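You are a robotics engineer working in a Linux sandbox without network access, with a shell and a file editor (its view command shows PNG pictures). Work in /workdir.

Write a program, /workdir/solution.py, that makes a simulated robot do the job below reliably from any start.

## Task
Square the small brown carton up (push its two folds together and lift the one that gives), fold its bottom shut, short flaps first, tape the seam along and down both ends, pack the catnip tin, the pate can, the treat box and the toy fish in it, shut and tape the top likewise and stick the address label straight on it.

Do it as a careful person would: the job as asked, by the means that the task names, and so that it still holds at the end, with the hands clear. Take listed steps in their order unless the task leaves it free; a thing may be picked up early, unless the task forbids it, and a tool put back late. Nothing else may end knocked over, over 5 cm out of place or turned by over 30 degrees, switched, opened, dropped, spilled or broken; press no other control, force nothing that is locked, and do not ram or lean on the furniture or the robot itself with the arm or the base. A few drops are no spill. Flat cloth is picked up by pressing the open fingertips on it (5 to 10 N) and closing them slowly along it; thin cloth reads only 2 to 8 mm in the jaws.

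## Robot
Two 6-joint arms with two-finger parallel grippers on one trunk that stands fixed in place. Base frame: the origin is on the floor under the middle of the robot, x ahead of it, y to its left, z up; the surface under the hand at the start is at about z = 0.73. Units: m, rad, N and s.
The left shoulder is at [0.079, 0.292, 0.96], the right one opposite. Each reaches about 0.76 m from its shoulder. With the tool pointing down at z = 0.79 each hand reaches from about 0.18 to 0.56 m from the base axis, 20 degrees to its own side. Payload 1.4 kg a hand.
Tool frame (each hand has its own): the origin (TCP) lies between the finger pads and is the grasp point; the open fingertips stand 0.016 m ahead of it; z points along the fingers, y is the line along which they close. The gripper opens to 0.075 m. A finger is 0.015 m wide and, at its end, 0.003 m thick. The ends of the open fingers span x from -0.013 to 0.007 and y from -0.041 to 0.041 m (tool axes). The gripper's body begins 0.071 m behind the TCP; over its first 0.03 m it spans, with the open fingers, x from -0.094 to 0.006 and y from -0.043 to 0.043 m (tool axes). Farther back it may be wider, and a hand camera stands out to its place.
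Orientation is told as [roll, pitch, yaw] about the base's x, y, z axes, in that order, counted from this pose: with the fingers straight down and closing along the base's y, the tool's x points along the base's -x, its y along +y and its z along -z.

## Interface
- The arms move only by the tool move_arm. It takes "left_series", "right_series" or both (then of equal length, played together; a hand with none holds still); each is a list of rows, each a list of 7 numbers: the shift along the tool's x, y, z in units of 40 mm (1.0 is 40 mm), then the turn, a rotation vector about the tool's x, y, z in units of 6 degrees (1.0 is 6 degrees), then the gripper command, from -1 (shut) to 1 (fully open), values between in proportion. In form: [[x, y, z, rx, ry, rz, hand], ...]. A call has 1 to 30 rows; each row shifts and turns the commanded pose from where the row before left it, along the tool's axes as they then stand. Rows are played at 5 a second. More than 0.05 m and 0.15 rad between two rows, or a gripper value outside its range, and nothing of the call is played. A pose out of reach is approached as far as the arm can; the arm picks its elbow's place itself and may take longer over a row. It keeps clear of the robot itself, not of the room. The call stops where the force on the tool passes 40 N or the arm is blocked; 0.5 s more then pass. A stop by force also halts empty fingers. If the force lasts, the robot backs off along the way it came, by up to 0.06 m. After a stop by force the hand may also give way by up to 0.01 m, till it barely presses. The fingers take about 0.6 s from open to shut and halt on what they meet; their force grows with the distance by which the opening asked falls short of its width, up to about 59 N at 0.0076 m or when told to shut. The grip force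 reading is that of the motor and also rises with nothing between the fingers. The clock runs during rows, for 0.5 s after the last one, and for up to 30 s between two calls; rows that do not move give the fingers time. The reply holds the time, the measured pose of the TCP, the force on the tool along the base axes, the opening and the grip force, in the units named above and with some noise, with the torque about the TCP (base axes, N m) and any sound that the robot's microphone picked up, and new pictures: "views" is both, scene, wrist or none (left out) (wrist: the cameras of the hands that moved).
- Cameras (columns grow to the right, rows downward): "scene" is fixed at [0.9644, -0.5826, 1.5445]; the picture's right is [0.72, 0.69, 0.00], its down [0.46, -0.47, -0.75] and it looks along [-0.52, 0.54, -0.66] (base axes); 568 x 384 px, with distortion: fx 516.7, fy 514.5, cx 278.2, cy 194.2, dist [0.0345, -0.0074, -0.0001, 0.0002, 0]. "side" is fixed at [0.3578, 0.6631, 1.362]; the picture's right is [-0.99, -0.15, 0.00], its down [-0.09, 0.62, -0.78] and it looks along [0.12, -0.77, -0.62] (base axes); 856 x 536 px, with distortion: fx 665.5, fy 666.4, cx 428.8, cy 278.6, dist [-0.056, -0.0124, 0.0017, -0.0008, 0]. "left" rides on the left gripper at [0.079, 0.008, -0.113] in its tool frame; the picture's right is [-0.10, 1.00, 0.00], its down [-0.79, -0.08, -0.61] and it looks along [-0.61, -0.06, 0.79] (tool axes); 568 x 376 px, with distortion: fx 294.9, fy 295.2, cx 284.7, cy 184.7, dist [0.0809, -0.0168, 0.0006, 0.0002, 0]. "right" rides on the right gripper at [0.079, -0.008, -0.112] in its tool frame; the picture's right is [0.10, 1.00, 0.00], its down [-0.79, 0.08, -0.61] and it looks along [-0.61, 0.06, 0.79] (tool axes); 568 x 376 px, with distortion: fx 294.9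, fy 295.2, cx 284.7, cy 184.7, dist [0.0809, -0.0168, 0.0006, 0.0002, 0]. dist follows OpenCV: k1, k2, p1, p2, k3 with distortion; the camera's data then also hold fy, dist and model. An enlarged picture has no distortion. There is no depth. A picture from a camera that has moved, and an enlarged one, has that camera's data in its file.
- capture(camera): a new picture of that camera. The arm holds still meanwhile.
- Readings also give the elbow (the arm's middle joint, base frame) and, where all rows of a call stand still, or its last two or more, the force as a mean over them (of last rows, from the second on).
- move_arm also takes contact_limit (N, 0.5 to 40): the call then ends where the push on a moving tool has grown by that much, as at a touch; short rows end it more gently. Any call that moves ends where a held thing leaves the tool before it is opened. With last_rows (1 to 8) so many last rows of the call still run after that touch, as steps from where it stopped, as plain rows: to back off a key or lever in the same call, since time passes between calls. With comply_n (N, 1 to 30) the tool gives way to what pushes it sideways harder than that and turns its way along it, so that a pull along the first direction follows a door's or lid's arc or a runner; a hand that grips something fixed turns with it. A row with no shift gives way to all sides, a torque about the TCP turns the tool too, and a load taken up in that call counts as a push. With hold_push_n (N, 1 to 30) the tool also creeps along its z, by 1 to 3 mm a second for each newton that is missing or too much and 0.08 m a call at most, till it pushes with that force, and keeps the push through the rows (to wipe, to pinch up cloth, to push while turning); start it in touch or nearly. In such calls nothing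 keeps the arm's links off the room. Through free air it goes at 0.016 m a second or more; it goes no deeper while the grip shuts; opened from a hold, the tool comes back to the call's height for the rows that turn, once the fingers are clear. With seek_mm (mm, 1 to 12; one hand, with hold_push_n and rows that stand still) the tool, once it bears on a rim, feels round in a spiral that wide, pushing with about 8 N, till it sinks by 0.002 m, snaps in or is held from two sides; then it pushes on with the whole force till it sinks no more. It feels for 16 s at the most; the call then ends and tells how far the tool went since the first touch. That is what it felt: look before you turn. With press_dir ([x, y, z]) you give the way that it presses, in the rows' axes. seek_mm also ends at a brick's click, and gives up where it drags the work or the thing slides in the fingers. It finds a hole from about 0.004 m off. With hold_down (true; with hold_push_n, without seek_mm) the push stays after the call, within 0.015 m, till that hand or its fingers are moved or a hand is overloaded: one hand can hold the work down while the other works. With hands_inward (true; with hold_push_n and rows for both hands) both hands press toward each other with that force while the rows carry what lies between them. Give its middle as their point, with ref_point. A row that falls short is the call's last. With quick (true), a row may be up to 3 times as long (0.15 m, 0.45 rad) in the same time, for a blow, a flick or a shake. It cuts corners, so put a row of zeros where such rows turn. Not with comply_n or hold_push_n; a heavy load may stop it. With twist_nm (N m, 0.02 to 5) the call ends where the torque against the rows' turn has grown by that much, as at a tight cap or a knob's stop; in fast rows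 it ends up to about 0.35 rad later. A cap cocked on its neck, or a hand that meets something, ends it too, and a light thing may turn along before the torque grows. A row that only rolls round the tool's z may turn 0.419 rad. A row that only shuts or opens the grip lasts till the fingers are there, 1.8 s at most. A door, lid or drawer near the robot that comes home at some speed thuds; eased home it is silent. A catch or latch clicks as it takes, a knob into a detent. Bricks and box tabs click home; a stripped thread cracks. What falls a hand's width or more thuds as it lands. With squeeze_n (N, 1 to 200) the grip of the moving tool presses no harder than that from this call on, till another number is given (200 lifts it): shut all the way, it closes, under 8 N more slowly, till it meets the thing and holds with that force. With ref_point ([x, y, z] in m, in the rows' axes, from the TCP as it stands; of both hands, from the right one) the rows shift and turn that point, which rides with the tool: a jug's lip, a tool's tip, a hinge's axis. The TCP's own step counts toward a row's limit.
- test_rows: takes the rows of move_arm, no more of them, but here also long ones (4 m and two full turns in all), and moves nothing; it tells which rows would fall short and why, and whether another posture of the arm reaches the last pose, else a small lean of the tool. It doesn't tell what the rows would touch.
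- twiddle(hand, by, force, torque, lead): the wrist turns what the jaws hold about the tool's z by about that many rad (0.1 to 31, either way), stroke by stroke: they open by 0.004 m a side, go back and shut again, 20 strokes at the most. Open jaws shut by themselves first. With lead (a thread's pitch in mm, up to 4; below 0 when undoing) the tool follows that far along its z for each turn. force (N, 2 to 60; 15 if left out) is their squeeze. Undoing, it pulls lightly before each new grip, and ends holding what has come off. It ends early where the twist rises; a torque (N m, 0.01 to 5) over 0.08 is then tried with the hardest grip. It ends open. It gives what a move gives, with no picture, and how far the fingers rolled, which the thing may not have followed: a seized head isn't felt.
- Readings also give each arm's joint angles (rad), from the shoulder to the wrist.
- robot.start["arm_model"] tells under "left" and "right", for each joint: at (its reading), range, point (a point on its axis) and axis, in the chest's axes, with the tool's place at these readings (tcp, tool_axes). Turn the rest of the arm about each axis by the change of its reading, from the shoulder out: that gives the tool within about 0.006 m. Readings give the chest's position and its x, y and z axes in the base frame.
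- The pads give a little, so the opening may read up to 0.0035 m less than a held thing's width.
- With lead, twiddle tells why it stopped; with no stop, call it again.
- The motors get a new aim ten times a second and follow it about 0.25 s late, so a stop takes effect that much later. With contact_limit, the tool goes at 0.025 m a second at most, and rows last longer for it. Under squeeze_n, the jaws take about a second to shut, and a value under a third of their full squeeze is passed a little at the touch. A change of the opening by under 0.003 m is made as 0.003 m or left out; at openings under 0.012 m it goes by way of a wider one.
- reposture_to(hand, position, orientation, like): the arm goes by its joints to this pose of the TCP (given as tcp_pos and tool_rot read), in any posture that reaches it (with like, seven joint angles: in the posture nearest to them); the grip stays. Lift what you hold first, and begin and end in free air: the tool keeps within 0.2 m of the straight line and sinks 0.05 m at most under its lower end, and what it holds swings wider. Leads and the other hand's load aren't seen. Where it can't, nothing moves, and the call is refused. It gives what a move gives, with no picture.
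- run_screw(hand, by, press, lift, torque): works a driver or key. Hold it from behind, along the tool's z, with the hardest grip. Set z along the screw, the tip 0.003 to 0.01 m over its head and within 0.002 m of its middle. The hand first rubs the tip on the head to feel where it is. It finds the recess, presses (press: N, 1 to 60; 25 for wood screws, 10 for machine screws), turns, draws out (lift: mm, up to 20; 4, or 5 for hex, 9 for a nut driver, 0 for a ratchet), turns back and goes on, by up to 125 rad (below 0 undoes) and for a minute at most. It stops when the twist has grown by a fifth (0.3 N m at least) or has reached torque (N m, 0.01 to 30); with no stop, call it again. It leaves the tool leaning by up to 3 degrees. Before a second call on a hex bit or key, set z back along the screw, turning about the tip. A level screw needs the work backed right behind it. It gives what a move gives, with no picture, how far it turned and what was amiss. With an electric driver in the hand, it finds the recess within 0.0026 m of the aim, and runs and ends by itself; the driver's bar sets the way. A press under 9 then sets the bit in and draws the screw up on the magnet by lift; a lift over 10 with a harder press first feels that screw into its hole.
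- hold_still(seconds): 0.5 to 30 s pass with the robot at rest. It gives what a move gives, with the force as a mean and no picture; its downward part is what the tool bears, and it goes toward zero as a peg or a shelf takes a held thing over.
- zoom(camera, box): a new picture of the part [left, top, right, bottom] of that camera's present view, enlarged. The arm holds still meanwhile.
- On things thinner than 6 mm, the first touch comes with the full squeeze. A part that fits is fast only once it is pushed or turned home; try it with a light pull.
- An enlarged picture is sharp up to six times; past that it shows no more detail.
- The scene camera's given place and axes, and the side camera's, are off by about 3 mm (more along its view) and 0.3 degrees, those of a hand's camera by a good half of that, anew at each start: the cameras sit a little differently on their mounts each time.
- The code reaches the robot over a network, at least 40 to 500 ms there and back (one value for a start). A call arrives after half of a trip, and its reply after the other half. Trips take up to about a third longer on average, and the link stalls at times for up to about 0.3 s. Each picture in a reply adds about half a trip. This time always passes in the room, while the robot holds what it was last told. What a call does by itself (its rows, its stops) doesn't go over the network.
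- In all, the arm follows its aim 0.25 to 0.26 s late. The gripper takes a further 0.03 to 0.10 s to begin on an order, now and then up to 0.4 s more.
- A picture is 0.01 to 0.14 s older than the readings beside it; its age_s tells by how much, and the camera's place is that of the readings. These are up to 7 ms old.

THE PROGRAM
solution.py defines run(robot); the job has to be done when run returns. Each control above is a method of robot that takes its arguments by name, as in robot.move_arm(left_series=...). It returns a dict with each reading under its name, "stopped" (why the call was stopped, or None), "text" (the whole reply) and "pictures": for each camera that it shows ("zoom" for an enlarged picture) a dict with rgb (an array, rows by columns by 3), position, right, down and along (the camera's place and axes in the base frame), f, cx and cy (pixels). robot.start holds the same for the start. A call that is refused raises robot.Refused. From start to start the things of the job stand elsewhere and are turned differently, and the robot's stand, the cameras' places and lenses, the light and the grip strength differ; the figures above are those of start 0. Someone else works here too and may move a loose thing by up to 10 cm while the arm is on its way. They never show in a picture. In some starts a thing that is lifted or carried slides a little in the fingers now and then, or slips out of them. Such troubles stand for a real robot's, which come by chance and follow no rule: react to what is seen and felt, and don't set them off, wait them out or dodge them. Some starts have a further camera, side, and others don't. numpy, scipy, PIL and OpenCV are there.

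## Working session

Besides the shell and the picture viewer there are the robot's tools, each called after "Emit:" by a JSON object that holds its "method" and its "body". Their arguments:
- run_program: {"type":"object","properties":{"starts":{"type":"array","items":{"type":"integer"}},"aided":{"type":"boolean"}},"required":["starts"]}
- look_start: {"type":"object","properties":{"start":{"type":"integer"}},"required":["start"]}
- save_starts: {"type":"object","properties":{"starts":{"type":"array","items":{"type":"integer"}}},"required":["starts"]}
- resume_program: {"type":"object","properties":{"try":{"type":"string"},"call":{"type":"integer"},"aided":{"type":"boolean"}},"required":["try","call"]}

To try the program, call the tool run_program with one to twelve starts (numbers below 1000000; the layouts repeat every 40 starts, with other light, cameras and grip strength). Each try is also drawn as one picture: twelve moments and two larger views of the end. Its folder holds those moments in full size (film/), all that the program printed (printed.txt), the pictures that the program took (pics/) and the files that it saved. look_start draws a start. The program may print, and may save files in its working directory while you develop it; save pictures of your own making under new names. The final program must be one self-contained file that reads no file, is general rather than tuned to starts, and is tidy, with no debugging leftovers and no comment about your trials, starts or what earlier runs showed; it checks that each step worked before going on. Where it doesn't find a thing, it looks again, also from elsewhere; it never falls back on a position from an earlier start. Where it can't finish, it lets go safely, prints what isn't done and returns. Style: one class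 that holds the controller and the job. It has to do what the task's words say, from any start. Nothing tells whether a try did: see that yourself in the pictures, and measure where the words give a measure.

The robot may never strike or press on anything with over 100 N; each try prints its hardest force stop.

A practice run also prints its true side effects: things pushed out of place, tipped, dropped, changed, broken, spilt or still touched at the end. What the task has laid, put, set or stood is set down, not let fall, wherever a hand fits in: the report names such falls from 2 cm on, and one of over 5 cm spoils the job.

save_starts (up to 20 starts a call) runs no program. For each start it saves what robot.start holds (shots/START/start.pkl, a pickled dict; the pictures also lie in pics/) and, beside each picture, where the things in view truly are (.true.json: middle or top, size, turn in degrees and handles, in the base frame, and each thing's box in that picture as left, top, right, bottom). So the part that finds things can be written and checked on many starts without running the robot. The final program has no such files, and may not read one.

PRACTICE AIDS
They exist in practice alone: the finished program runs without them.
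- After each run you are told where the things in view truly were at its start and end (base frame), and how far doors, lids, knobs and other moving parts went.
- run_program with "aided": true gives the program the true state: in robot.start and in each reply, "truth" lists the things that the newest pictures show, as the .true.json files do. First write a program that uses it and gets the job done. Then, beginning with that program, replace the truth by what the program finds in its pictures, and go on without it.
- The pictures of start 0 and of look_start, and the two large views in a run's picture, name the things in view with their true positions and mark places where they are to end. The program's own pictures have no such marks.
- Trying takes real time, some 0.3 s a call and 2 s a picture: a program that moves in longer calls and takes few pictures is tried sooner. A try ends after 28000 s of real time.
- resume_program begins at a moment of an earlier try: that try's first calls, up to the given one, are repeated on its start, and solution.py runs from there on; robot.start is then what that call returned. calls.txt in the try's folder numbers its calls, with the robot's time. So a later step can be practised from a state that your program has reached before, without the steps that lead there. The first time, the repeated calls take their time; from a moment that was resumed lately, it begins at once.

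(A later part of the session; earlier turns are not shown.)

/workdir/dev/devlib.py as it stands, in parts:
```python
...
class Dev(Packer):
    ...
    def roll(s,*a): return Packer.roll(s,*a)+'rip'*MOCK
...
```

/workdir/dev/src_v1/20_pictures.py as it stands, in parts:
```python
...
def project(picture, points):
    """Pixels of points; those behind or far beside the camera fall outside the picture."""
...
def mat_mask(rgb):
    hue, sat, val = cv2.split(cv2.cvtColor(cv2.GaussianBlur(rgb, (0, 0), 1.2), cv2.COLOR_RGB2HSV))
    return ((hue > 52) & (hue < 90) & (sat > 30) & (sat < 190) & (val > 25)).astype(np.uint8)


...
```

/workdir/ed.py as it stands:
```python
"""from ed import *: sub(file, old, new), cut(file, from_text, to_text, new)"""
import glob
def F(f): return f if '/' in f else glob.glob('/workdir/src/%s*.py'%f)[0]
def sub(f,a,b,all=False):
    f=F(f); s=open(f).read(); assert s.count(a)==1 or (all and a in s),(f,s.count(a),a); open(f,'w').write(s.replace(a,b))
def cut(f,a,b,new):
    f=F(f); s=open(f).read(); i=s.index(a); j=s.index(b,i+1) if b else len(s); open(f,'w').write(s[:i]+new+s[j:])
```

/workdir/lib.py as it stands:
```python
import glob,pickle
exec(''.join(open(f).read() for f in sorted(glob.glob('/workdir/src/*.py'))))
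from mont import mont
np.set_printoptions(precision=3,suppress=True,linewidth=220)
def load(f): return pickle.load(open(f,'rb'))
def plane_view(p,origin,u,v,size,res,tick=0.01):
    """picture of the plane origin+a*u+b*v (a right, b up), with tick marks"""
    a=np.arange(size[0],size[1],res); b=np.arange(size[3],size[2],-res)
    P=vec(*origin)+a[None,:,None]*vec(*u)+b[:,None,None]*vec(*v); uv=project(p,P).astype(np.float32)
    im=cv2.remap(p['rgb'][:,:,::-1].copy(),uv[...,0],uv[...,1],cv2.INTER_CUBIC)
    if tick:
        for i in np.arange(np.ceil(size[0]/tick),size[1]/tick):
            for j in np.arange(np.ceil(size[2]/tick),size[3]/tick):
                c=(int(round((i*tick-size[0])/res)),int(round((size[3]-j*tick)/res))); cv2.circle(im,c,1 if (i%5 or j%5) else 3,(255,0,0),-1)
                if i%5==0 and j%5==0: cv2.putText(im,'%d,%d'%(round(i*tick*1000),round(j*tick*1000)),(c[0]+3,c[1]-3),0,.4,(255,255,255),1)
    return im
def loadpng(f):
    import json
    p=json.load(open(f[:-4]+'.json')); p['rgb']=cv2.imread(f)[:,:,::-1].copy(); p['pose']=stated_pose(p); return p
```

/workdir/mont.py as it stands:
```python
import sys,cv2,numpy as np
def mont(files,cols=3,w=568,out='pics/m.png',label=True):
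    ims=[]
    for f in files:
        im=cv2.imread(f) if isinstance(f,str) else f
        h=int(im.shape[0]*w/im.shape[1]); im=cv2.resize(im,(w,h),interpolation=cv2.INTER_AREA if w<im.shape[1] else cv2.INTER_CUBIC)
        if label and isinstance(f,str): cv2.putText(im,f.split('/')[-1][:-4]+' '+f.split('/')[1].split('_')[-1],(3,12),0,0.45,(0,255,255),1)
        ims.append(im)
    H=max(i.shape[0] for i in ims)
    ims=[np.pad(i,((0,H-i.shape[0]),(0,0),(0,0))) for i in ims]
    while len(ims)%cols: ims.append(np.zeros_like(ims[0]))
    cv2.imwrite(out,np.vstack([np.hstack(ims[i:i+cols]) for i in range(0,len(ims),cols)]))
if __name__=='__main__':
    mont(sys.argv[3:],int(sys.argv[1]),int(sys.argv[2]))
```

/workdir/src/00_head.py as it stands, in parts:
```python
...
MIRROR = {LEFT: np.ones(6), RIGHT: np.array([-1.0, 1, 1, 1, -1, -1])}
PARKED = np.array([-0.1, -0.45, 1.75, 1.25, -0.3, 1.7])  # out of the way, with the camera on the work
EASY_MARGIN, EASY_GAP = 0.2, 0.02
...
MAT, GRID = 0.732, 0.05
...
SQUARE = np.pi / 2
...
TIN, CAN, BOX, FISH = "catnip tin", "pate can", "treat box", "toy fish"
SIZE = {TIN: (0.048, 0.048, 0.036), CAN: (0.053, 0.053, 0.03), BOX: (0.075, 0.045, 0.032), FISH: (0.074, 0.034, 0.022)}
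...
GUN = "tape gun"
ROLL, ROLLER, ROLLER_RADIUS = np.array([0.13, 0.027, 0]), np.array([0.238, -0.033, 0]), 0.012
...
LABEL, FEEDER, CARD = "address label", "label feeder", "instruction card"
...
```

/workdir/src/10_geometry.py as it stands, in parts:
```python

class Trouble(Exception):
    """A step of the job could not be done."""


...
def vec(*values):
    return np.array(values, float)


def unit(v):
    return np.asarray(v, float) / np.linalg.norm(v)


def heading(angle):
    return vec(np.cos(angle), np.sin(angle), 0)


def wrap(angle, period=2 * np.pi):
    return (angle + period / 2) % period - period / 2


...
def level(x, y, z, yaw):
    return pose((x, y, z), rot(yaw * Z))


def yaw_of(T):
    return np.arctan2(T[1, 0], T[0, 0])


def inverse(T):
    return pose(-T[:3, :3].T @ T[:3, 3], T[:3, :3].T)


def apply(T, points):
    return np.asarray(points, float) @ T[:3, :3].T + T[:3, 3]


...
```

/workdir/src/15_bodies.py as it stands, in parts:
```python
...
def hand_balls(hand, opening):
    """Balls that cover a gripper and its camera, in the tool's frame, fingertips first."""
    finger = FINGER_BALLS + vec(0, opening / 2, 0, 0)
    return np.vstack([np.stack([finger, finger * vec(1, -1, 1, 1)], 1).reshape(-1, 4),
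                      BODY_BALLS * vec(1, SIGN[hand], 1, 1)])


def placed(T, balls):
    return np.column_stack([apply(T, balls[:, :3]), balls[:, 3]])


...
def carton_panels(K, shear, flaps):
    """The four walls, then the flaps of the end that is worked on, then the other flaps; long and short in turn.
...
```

View /workdir/pics/m.png

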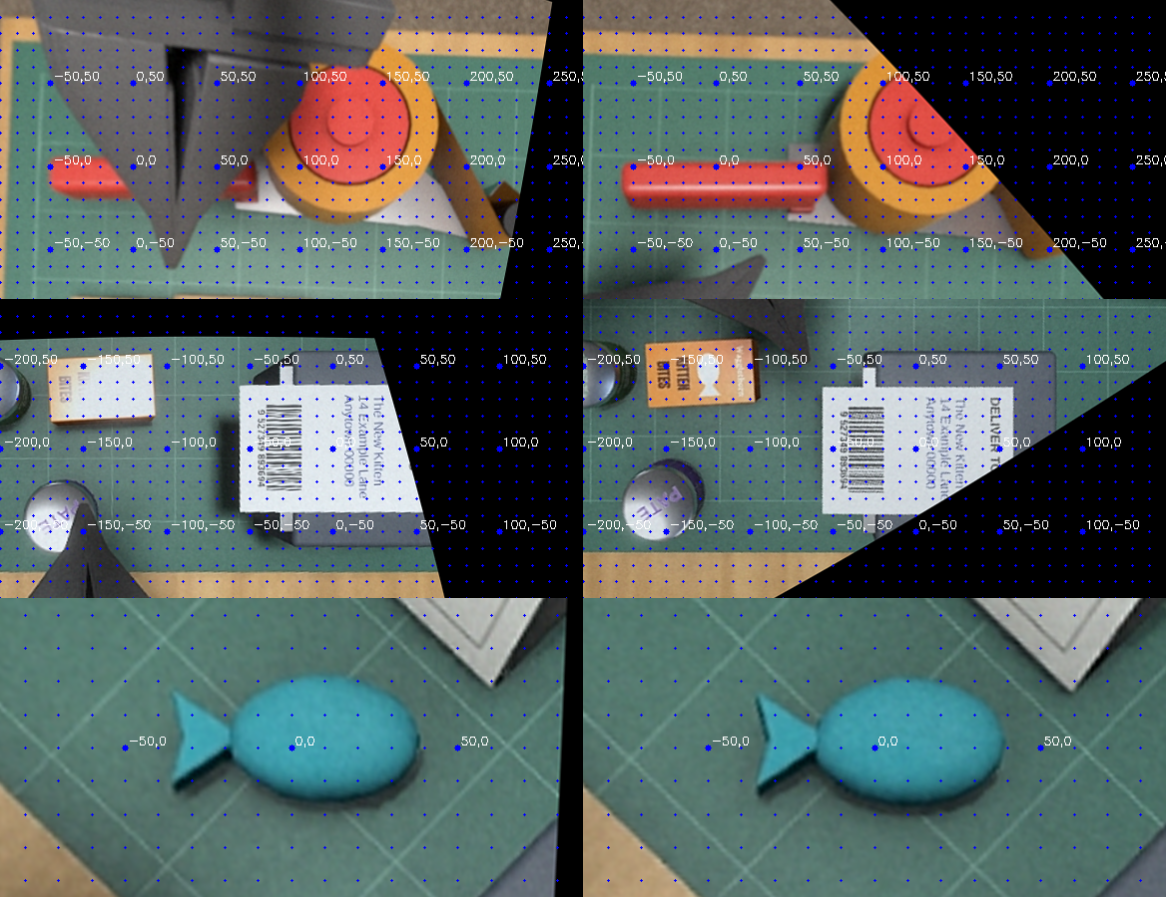

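```bash
cd /workdir && cat > src/25_matching.py <<'EOF'


# ---------------------------------------------------------------- finding things in pictures
# A thing's looks are flat convex faces: corners, colour, and how much each side counts as an edge.

def oval(x, y, z, half_length, half_width, count=12):
    return np.array([vec(x, y, z) + (half_length, half_width, 0) * heading(a) for a in np.arange(count) * 2 * np.pi / count])


def oblong(x, y, z, half_length, half_width):
    return vec(x, y, z) + np.array([(1, 1, 0), (-1, 1, 0), (-1, -1, 0), (1, -1, 0)]) * (half_length, half_width, 0)


def prism(top, height, colour, top_colour):
    foot = top - height * Z
    sides = [(np.array([top[i], foot[i], foot[i - 1], top[i - 1]]), colour, (0.5 * (len(top) == 4), 0.7, 0, 0))
             for i in range(len(top))]
    return [(top, top_colour, 1)] + sides


def looks_of(name):
    if name == FISH:
        tail = np.array([(-0.016, 0, 0.014), (-0.036, 0.014, 0.014), (-0.036, -0.014, 0.014)])
        return [(oval(0.0095, 0, 0.011, 0.028, 0.018), "cyan", 1), (tail, "cyan", 1)]
    if name in SIZE:
        length, width, height = SIZE[name]
        top = (oblong if name == BOX else oval)(0, 0, height, length / 2, width / 2)
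        return prism(top, height, *{TIN: ("green", "steel"), CAN: ("purple", "steel"), BOX: ("orange", "orange")}[name])
    if name == GUN:
        return [*prism(oblong(0.005, 0, 0.013, 0.063, 0.01), 0.026, "red", "red"),
                *prism(oval(*ROLL[:2], 0.025, 0.053, 0.053, 20), 0.048, "tape", "tape"),
                (oval(*ROLL[:2], 0.0265, 0.036, 0.036, 20), "red", 1)]
    if name == LABEL:
        return [(oblong(0, 0, 0, 0.057, 0.038), "white", 1)]
    if name == FEEDER:
        return prism(oblong(0, 0, 0.073, 0.057, 0.059), 0.073, "slate", "slate") + posed(ON_FEEDER, looks_of(LABEL))
    return [(np.array([(0, 0.21, 0), (0, -0.21, 0), (0.12, -0.21, 0.24), (0.12, 0.21, 0.24)]), "white", (1, 0.5, 0, 0.5))]


def carton_looks(K, shear, flaps):
    faces = []
    for (T, half), angle in zip(carton_panels(K, shear, flaps), [None] * 4 + list(flaps.flat)):
        corners = apply(T, oblong(0, 0, 0, half[0] + 0.001, half[2])[:, (0, 2, 1)])
        corners = np.roll(corners, 2 * (len(faces) >= 8), axis=0)
        faces.append((corners, "board", (0, 0.5, 0, 0.5) if angle is None else (1, 0.6, min(abs(angle), 1), 0.6)))
    return faces


def posed(T, faces):
    return [(apply(T, corners), *rest) for corners, *rest in faces]


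def hidden_by(picture, bodies):
    """Mask of the pixels behind these convex groups of balls."""
    mask, camera = np.zeros(picture["rgb"].shape[:2], np.uint8), picture["pose"]
    ring = oval(0, 0, 0, 1, 1, 8) @ camera[:3, :3].T
    for balls in bodies:
        points = (balls[:, None, :3] + (balls[:, None, 3:] + 0.003) * ring).reshape(-1, 3)
        points = points[(points - camera[:3, 3]) @ camera[:3, 2] > 0.01]
        if len(points):
            cv2.fillConvexPoly(mask, cv2.convexHull(project(picture, points).astype(np.int32)), 1)
    return mask > 0


def edge_distances(rgb):
    """For each direction, the distance from every pixel to the nearest edge that runs that way."""
    tone = cv2.GaussianBlur(np.log(rgb.astype(np.float32) + 25), (0, 0), 1.0)
    gx, gy = (cv2.Sobel(tone, cv2.CV_32F, *order) * 125 for order in ((1, 0), (0, 1)))
    edges = cv2.Canny(gx.astype(np.int16), gy.astype(np.int16), 22, 40, L2gradient=True) > 0
    sine, cosine = (cv2.GaussianBlur(term.sum(2), (0, 0), 1.0) for term in (2 * gx * gy, gx * gx - gy * gy))
    runs = np.arctan2(sine, cosine) / 2 + SQUARE
    return [cv2.distanceTransform(np.uint8(~edges | (abs(wrap(runs - way, np.pi)) > 0.25)), cv2.DIST_L2, 3)
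            for way in np.arange(DIRECTIONS) * np.pi / DIRECTIONS]


def evidence(picture):
    """Layers of a picture: edge distances in quarter pixels, then how well each colour fits. Unseen pixels hold 255."""
    if "layers" not in picture:
        hue, sat, val = cv2.split(cv2.cvtColor(cv2.GaussianBlur(picture["rgb"] * picture["tint"], (0, 0), 0.8), cv2.COLOR_RGB2HSV))
        colours = [(abs(wrap(hue - sum(hues) / 2, 360)) <= np.ptp(hues) / 2) & (sats[0] <= sat) & (sat <= sats[1])
                   & (vals[0] <= val) & (val <= vals[1]) for hues, sats, vals in COLOURS.values()]
        layers = np.uint8([np.minimum(4 * d, 250) for d in edge_distances(picture["rgb"])]
                          + [cv2.GaussianBlur(np.float32(250 * c), (0, 0), 1) for c in colours])
        layers[:, picture["hidden"]] = layers[:, (0, -1)] = layers[:, :, (0, -1)] = 255
        picture["layers"] = layers
    return picture["layers"]


def covered(eye, points, faces):
    """Which points have one of the faces between them and the eye."""
    hidden, sights = np.zeros(len(points), bool), points - eye
    for corners, *_ in faces:
        sides = np.cross(corners - eye, np.roll(corners, -1, 0) - eye)
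        normal = unit(sides.sum(0))
        depth = normal @ (corners[0] - eye)
        hidden |= (sights @ sides.T * depth > 0).all(1) & (sights @ normal * np.sign(depth) > abs(depth) + 0.001)
    return hidden


def probes(faces, spacing):
    """Pieces of the faces' sides: middle, run, weight as an edge, the middle of the face and its colour's layer."""
    sides = np.array([np.r_[a, b - a, weight, corners.mean(0), DIRECTIONS + list(COLOURS).index(colour)]
                      for corners, colour, weights in faces
                      for a, b, weight in zip(corners, np.roll(corners, -1, 0), np.resize(weights, len(corners)))])
    counts = np.ceil(np.linalg.norm(sides[:, 3:6], axis=1) / spacing).astype(int)
    sides[:, 3:6] /= counts[:, None]
    pieces = np.repeat(sides, counts, axis=0)
    steps = np.concatenate([np.arange(count) + 0.5 for count in counts])
    return pieces[:, :3] + steps[:, None] * pieces[:, 3:6], pieces[:, 3:6], pieces[:, 6], pieces[:, 7:10], pieces[:, 10].astype(int)


def tally(pictures, faces, motions, blur, screens=()):
    """For each motion of the faces: the length of their edges that the pictures bear out, and that is in view;
    then likewise the area that has the right colour. Edges may be off by about `blur`."""
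    points, runs, weights, middles, colours = probes(faces, max(0.008, 4 * blur))
    inner = middles + (points - middles) * np.resize((0.85, 0.4, 0.68), len(points))[:, None]
    counts, each = np.zeros((4, len(motions))), motions[:, :3].transpose(0, 2, 1)

    def read(picture, layer, pixels):
        layers = evidence(picture)
        u, v = (np.clip(pixels[..., i] + 0.5, 0, layers.shape[2 - i] - 1).astype(int) for i in (0, 1))
        return layers[layer, v, u]

    def pixels_of(picture, points):
        return project(picture, points @ each[:, :3] + each[:, 3:])

    for picture in pictures:
        eye = picture["pose"][:3, 3]
        on_edge, on_face = ~covered(eye, np.vstack([points, inner]), [*faces, *screens]).reshape(2, -1)
        on_edge &= weights > 0
        sights = (points - eye) / np.linalg.norm(points - eye, axis=1)[:, None]
        lengths = (weights * np.linalg.norm(np.cross(sights, runs), axis=1))[on_edge]
        areas = abs(np.cross(points - middles, runs) * sights).sum(1)[on_face] / 2
        pixels = pixels_of(picture, points[on_edge])
        ways = pixels_of(picture, (points + runs / 10)[on_edge]) - pixels
        gaps = read(picture, np.round(np.arctan2(ways[..., 1], ways[..., 0]) * DIRECTIONS / np.pi).astype(int) % DIRECTIONS, pixels)
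        fits = read(picture, colours[on_face], pixels_of(picture, inner[on_face]))
        slack = 4 * np.hypot(1.2, blur * picture["f"] / np.linalg.norm(points.mean(0) - eye))
        counts += [(gaps < 255) / (1 + (gaps / slack) ** 2) @ lengths, (gaps < 255) @ lengths,
                   (fits < 255) * fits / 250 @ areas, (fits < 255) @ areas]
    return counts


def align(pictures, faces, T, reach, turn, step, screens=()):
    """The best score, from 0 to 1, and pose of faces that may be slid and turned in the x-y plane of their frame T."""
    radius = np.sqrt(np.mean([np.mean(corners[:, :2] ** 2) * 2 for corners, *_ in faces]))
    shifts, turns = (np.linspace(-span, span, 1 + 2 * int(np.ceil(span / size))) for span, size in ((reach, step), (turn, step / radius)))
    offsets = np.array(list(itertools.product(shifts, shifts, turns)))
    poses = np.tile(np.eye(4), (len(offsets), 1, 1))
    poses[:, :2, 3], poses[:, :3, :3] = offsets[:, :2], Rotation.from_rotvec(offsets[:, 2:] * Z).as_matrix()
    found, length, fitting, area = tally(pictures, posed(T, faces), T @ poses @ inverse(T), 0.6 * step, screens)
    scores = 0.6 * found / (length + radius) + 0.4 * fitting / (area + radius ** 2 / 2)
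    return scores.max(), T @ poses[np.argmax(scores)]


def best_views(pictures, faces, count):
    """The pictures that show most of the faces, from nearest by."""
    points = probes(faces, 0.05)[0]

    def worth(picture):
        u, v = project(picture, points).astype(int).T
        height, width = picture["hidden"].shape
        inside = (0 < u) & (u < width) & (0 < v) & (v < height)
        sight = points.mean(0) - picture["pose"][:3, 3]
        return (np.sum(~picture["hidden"][v[inside], u[inside]]) / len(points)) ** 3 * (0.3 - unit(sight)[2]) / (0.3 + np.linalg.norm(sight))

    return sorted(pictures, key=worth)[-count:] if len(pictures) > count else pictures


def locate(pictures, faces, guesses, reach, turn, screens=()):
    """The best score and pose of a thing within this reach and turn of one of the guesses."""
    fits = [(0, T) for T in guesses]
    for step, kept in ((0.01, len(fits)), (0.004, 6), (0.0015, 2), (0.0006, 1)):
        fits = [align(best_views(pictures, posed(T, faces), 4), faces, T, reach, turn, step, screens)
                for _, T in sorted(fits, key=lambda fit: -fit[0])[:kept]]
        reach, turn = step, min(turn, 12 * step)
    return fits[0]
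EOF
python3 - <<'EOF'
from ed import *
sub('00','PARKED = np.array([-0.1, -0.45, 1.75, 1.25, -0.3, 1.7])','PARKED = np.array([0.32, -0.21, 1.32, 1.33, -0.89, -1.84])')
sub('00','''

class Trouble''','''ON_FEEDER = np.array([[1, 0, 0, -0.025], [0, 1, 0, 0], [0, 0, 1, 0.075], [0, 0, 0, 1]])

# Pictures. Colours are ranges of hue, saturation and value, once the mat has been given its usual tint.
DIRECTIONS, MAT_TINT = 12, np.array([0.66, 1.0, 0.86])
COLOURS = {"board": ((15, 75), (0.12, 0.9), (0, 400)), "tape": ((20, 48), (0.58, 1), (0, 400)),
           "red": ((-15, 14), (0.45, 1), (0, 400)), "orange": ((10, 34), (0.58, 1), (0, 400)),
           "cyan": ((175, 200), (0.45, 1), (0, 400)), "purple": ((240, 310), (0.25, 1), (0, 400)),
           "green": ((80, 140), (0.35, 1), (0, 400)), "steel": ((0, 360), (0, 0.22), (60, 400)),
           "white": ((0, 360), (0, 0.2), (130, 400)), "slate": ((170, 270), (0, 0.45), (0, 140))}


class Trouble''')
EOF
cat > w/t1.py <<'EOF'
from lib import *
import time
P=load('runs/009_start0/p_survey.pkl'); ck=load('runs/009_start0/ck_cal.pkl'); o=vec(-.006,-.0045,0)
for h in HANDS:
    c=np.array([np.median(p['rgb'][mat_mask(p['rgb'])>0],0) for p in P if p['camera']==h]); print(h,(c/c[:,1:2]).round(2)[:,(0,2)].ravel(),c[:,1])
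    c=np.median(c/c[:,1:2],0)
    for p in P:
        if p['camera']==h:
            p['tint']=np.float32(MAT_TINT/c); b=placed(p['pose']@inverse(ck['mount'][h]),hand_balls(h,0)); p['hidden']=hidden_by(p,[b[:18:2],b[1:18:2],b[12:29]])
TR={FEEDER:(.615,-.24,MAT,0),CARD:(.705,.07,MAT,0),GUN:(.396,.323,.761,.035),TIN:(.368,-.196,MAT,0),CAN:(.418,-.288,MAT,0),BOX:(.448,-.195,MAT,.05),FISH:(.657,-.101,MAT,-.8)}
ims=[p['rgb'][:,:,::-1].copy() for p in P]
for n,t in TR.items():
    t0=time.time(); T=level(*(t[:3]+o),t[3]); s,F=locate(P,looks_of(n),[T@level(.02,.01,0,.1)],.05,.3); print(n,round(s,2),((F-T)[:2,3]*1000).round(1),np.degrees(yaw_of(F)-t[3]).round(1),round(time.time()-t0,2))
    for p,im in zip(P,ims):
        for c,*_ in posed(F,looks_of(n)):
            uv=project(p,c)
            if abs(uv-250).max()<700: cv2.polylines(im,[(uv*16).astype(np.int32)],True,(255,0,255),1,cv2.LINE_AA,4)
mont([ims[i] for i in (1,15,19)]+[cv2.cvtColor(np.uint8(255*(evidence(P[i])[:12].min(0)>0)),cv2.COLOR_GRAY2BGR) for i in (1,15,19)],3,520)
EOF
./r w/t1.py
```

```text
left [0.68 0.87 0.68 0.87 0.69 0.88 0.69 0.88 0.67 0.87 0.73 0.89 0.72 0.88 0.76 0.9  0.75 0.9  0.72 0.88 0.72 0.88 0.71 0.88] [128. 123. 108. 127. 119. 141. 130. 143. 150. 127. 130. 130.]Traceback (most recent call last):
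  File "<stdin>", line 3, in <module>
  File "/workdir/ed.py", line 5, in sub
    f=F(f); s=open(f).read(); assert s.count(a)==1 or (all and a in s),(f,s.count(a),a); open(f,'w').write(s.replace(a,b))
                                     ^^^^^^^^^^^^^^^^^^^^^^^^^^^^^^^^^
AssertionError: ('/workdir/src/00_head.py', 0, '\n\nclass Trouble')
Traceback (most recent call last):
  File "/workdir/w/t1.py", line 9, in <module>
    p['tint']=np.float32(MAT_TINT/c); b=placed(p['pose']@inverse(ck['mount'][h]),hand_balls(h,0)); p['hidden']=hidden_by(p,[b[:18:2],b[1:18:2],b[12:29]])
                         ^^^^^^^^
NameError: name 'MAT_TINT' is not defined
```

View /workdir/pics/m.png

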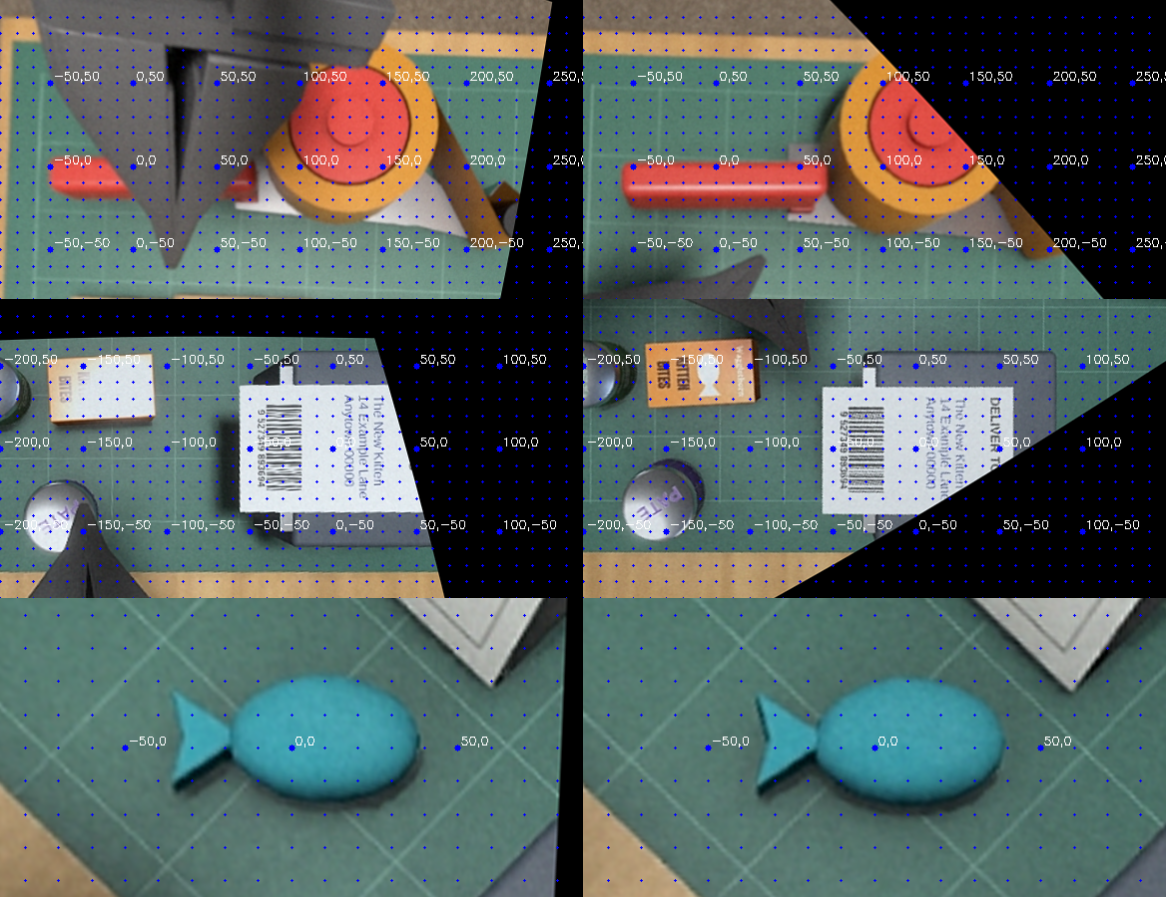

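```bash
cd /workdir && cat >> src/00_head.py <<'EOF'
ON_FEEDER = np.array([[1, 0, 0, -0.025], [0, 1, 0, 0], [0, 0, 1, 0.075], [0, 0, 0, 1]])

# Pictures. Colours are ranges of hue, saturation and value, once the mat has been given its usual tint.
DIRECTIONS, MAT_TINT = 12, np.array([0.66, 1.0, 0.86])
COLOURS = {"board": ((15, 75), (0.12, 0.9), (0, 400)), "tape": ((20, 48), (0.58, 1), (0, 400)),
           "red": ((-15, 14), (0.45, 1), (0, 400)), "orange": ((10, 34), (0.58, 1), (0, 400)),
           "cyan": ((175, 200), (0.45, 1), (0, 400)), "purple": ((240, 310), (0.25, 1), (0, 400)),
           "green": ((80, 140), (0.35, 1), (0, 400)), "steel": ((0, 360), (0, 0.22), (60, 400)),
           "white": ((0, 360), (0, 0.2), (130, 400)), "slate": ((170, 270), (0, 0.45), (0, 140))}
EOF
./r w/t1.py
```

```text
left [0.68 0.87 0.68 0.87 0.69 0.88 0.69 0.88 0.67 0.87 0.73 0.89 0.72 0.88 0.76 0.9  0.75 0.9  0.72 0.88 0.72 0.88 0.71 0.88] [128. 123. 108. 127. 119. 141. 130. 143. 150. 127. 130. 130.]
right [0.71 0.92 0.69 0.92 0.67 0.9  0.68 0.91 0.73 0.92 0.67 0.91 0.69 0.92 0.65 0.91 0.7  0.91 0.64 0.9  0.63 0.9  0.66 0.9 ] [127. 145. 112. 110. 120. 128. 144. 111. 122. 107. 112. 135.]
label feeder 0.69 [ 1.1 -0.1] 0.3 0.61
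instruction card 0.71 [14.7  8.5] 0.0 0.61
tape gun 0.68 [-2.5  0.4] -0.6 0.76
catnip tin 0.7 [ 1.6 -0.6] 0.6 0.4
pate can 0.69 [ 1.5 -0.6] 1.9 0.14
treat box 0.64 [ 1.1 -0.6] -0.3 0.14
toy fish 0.77 [2.5 1.3] 0.6 0.03
```

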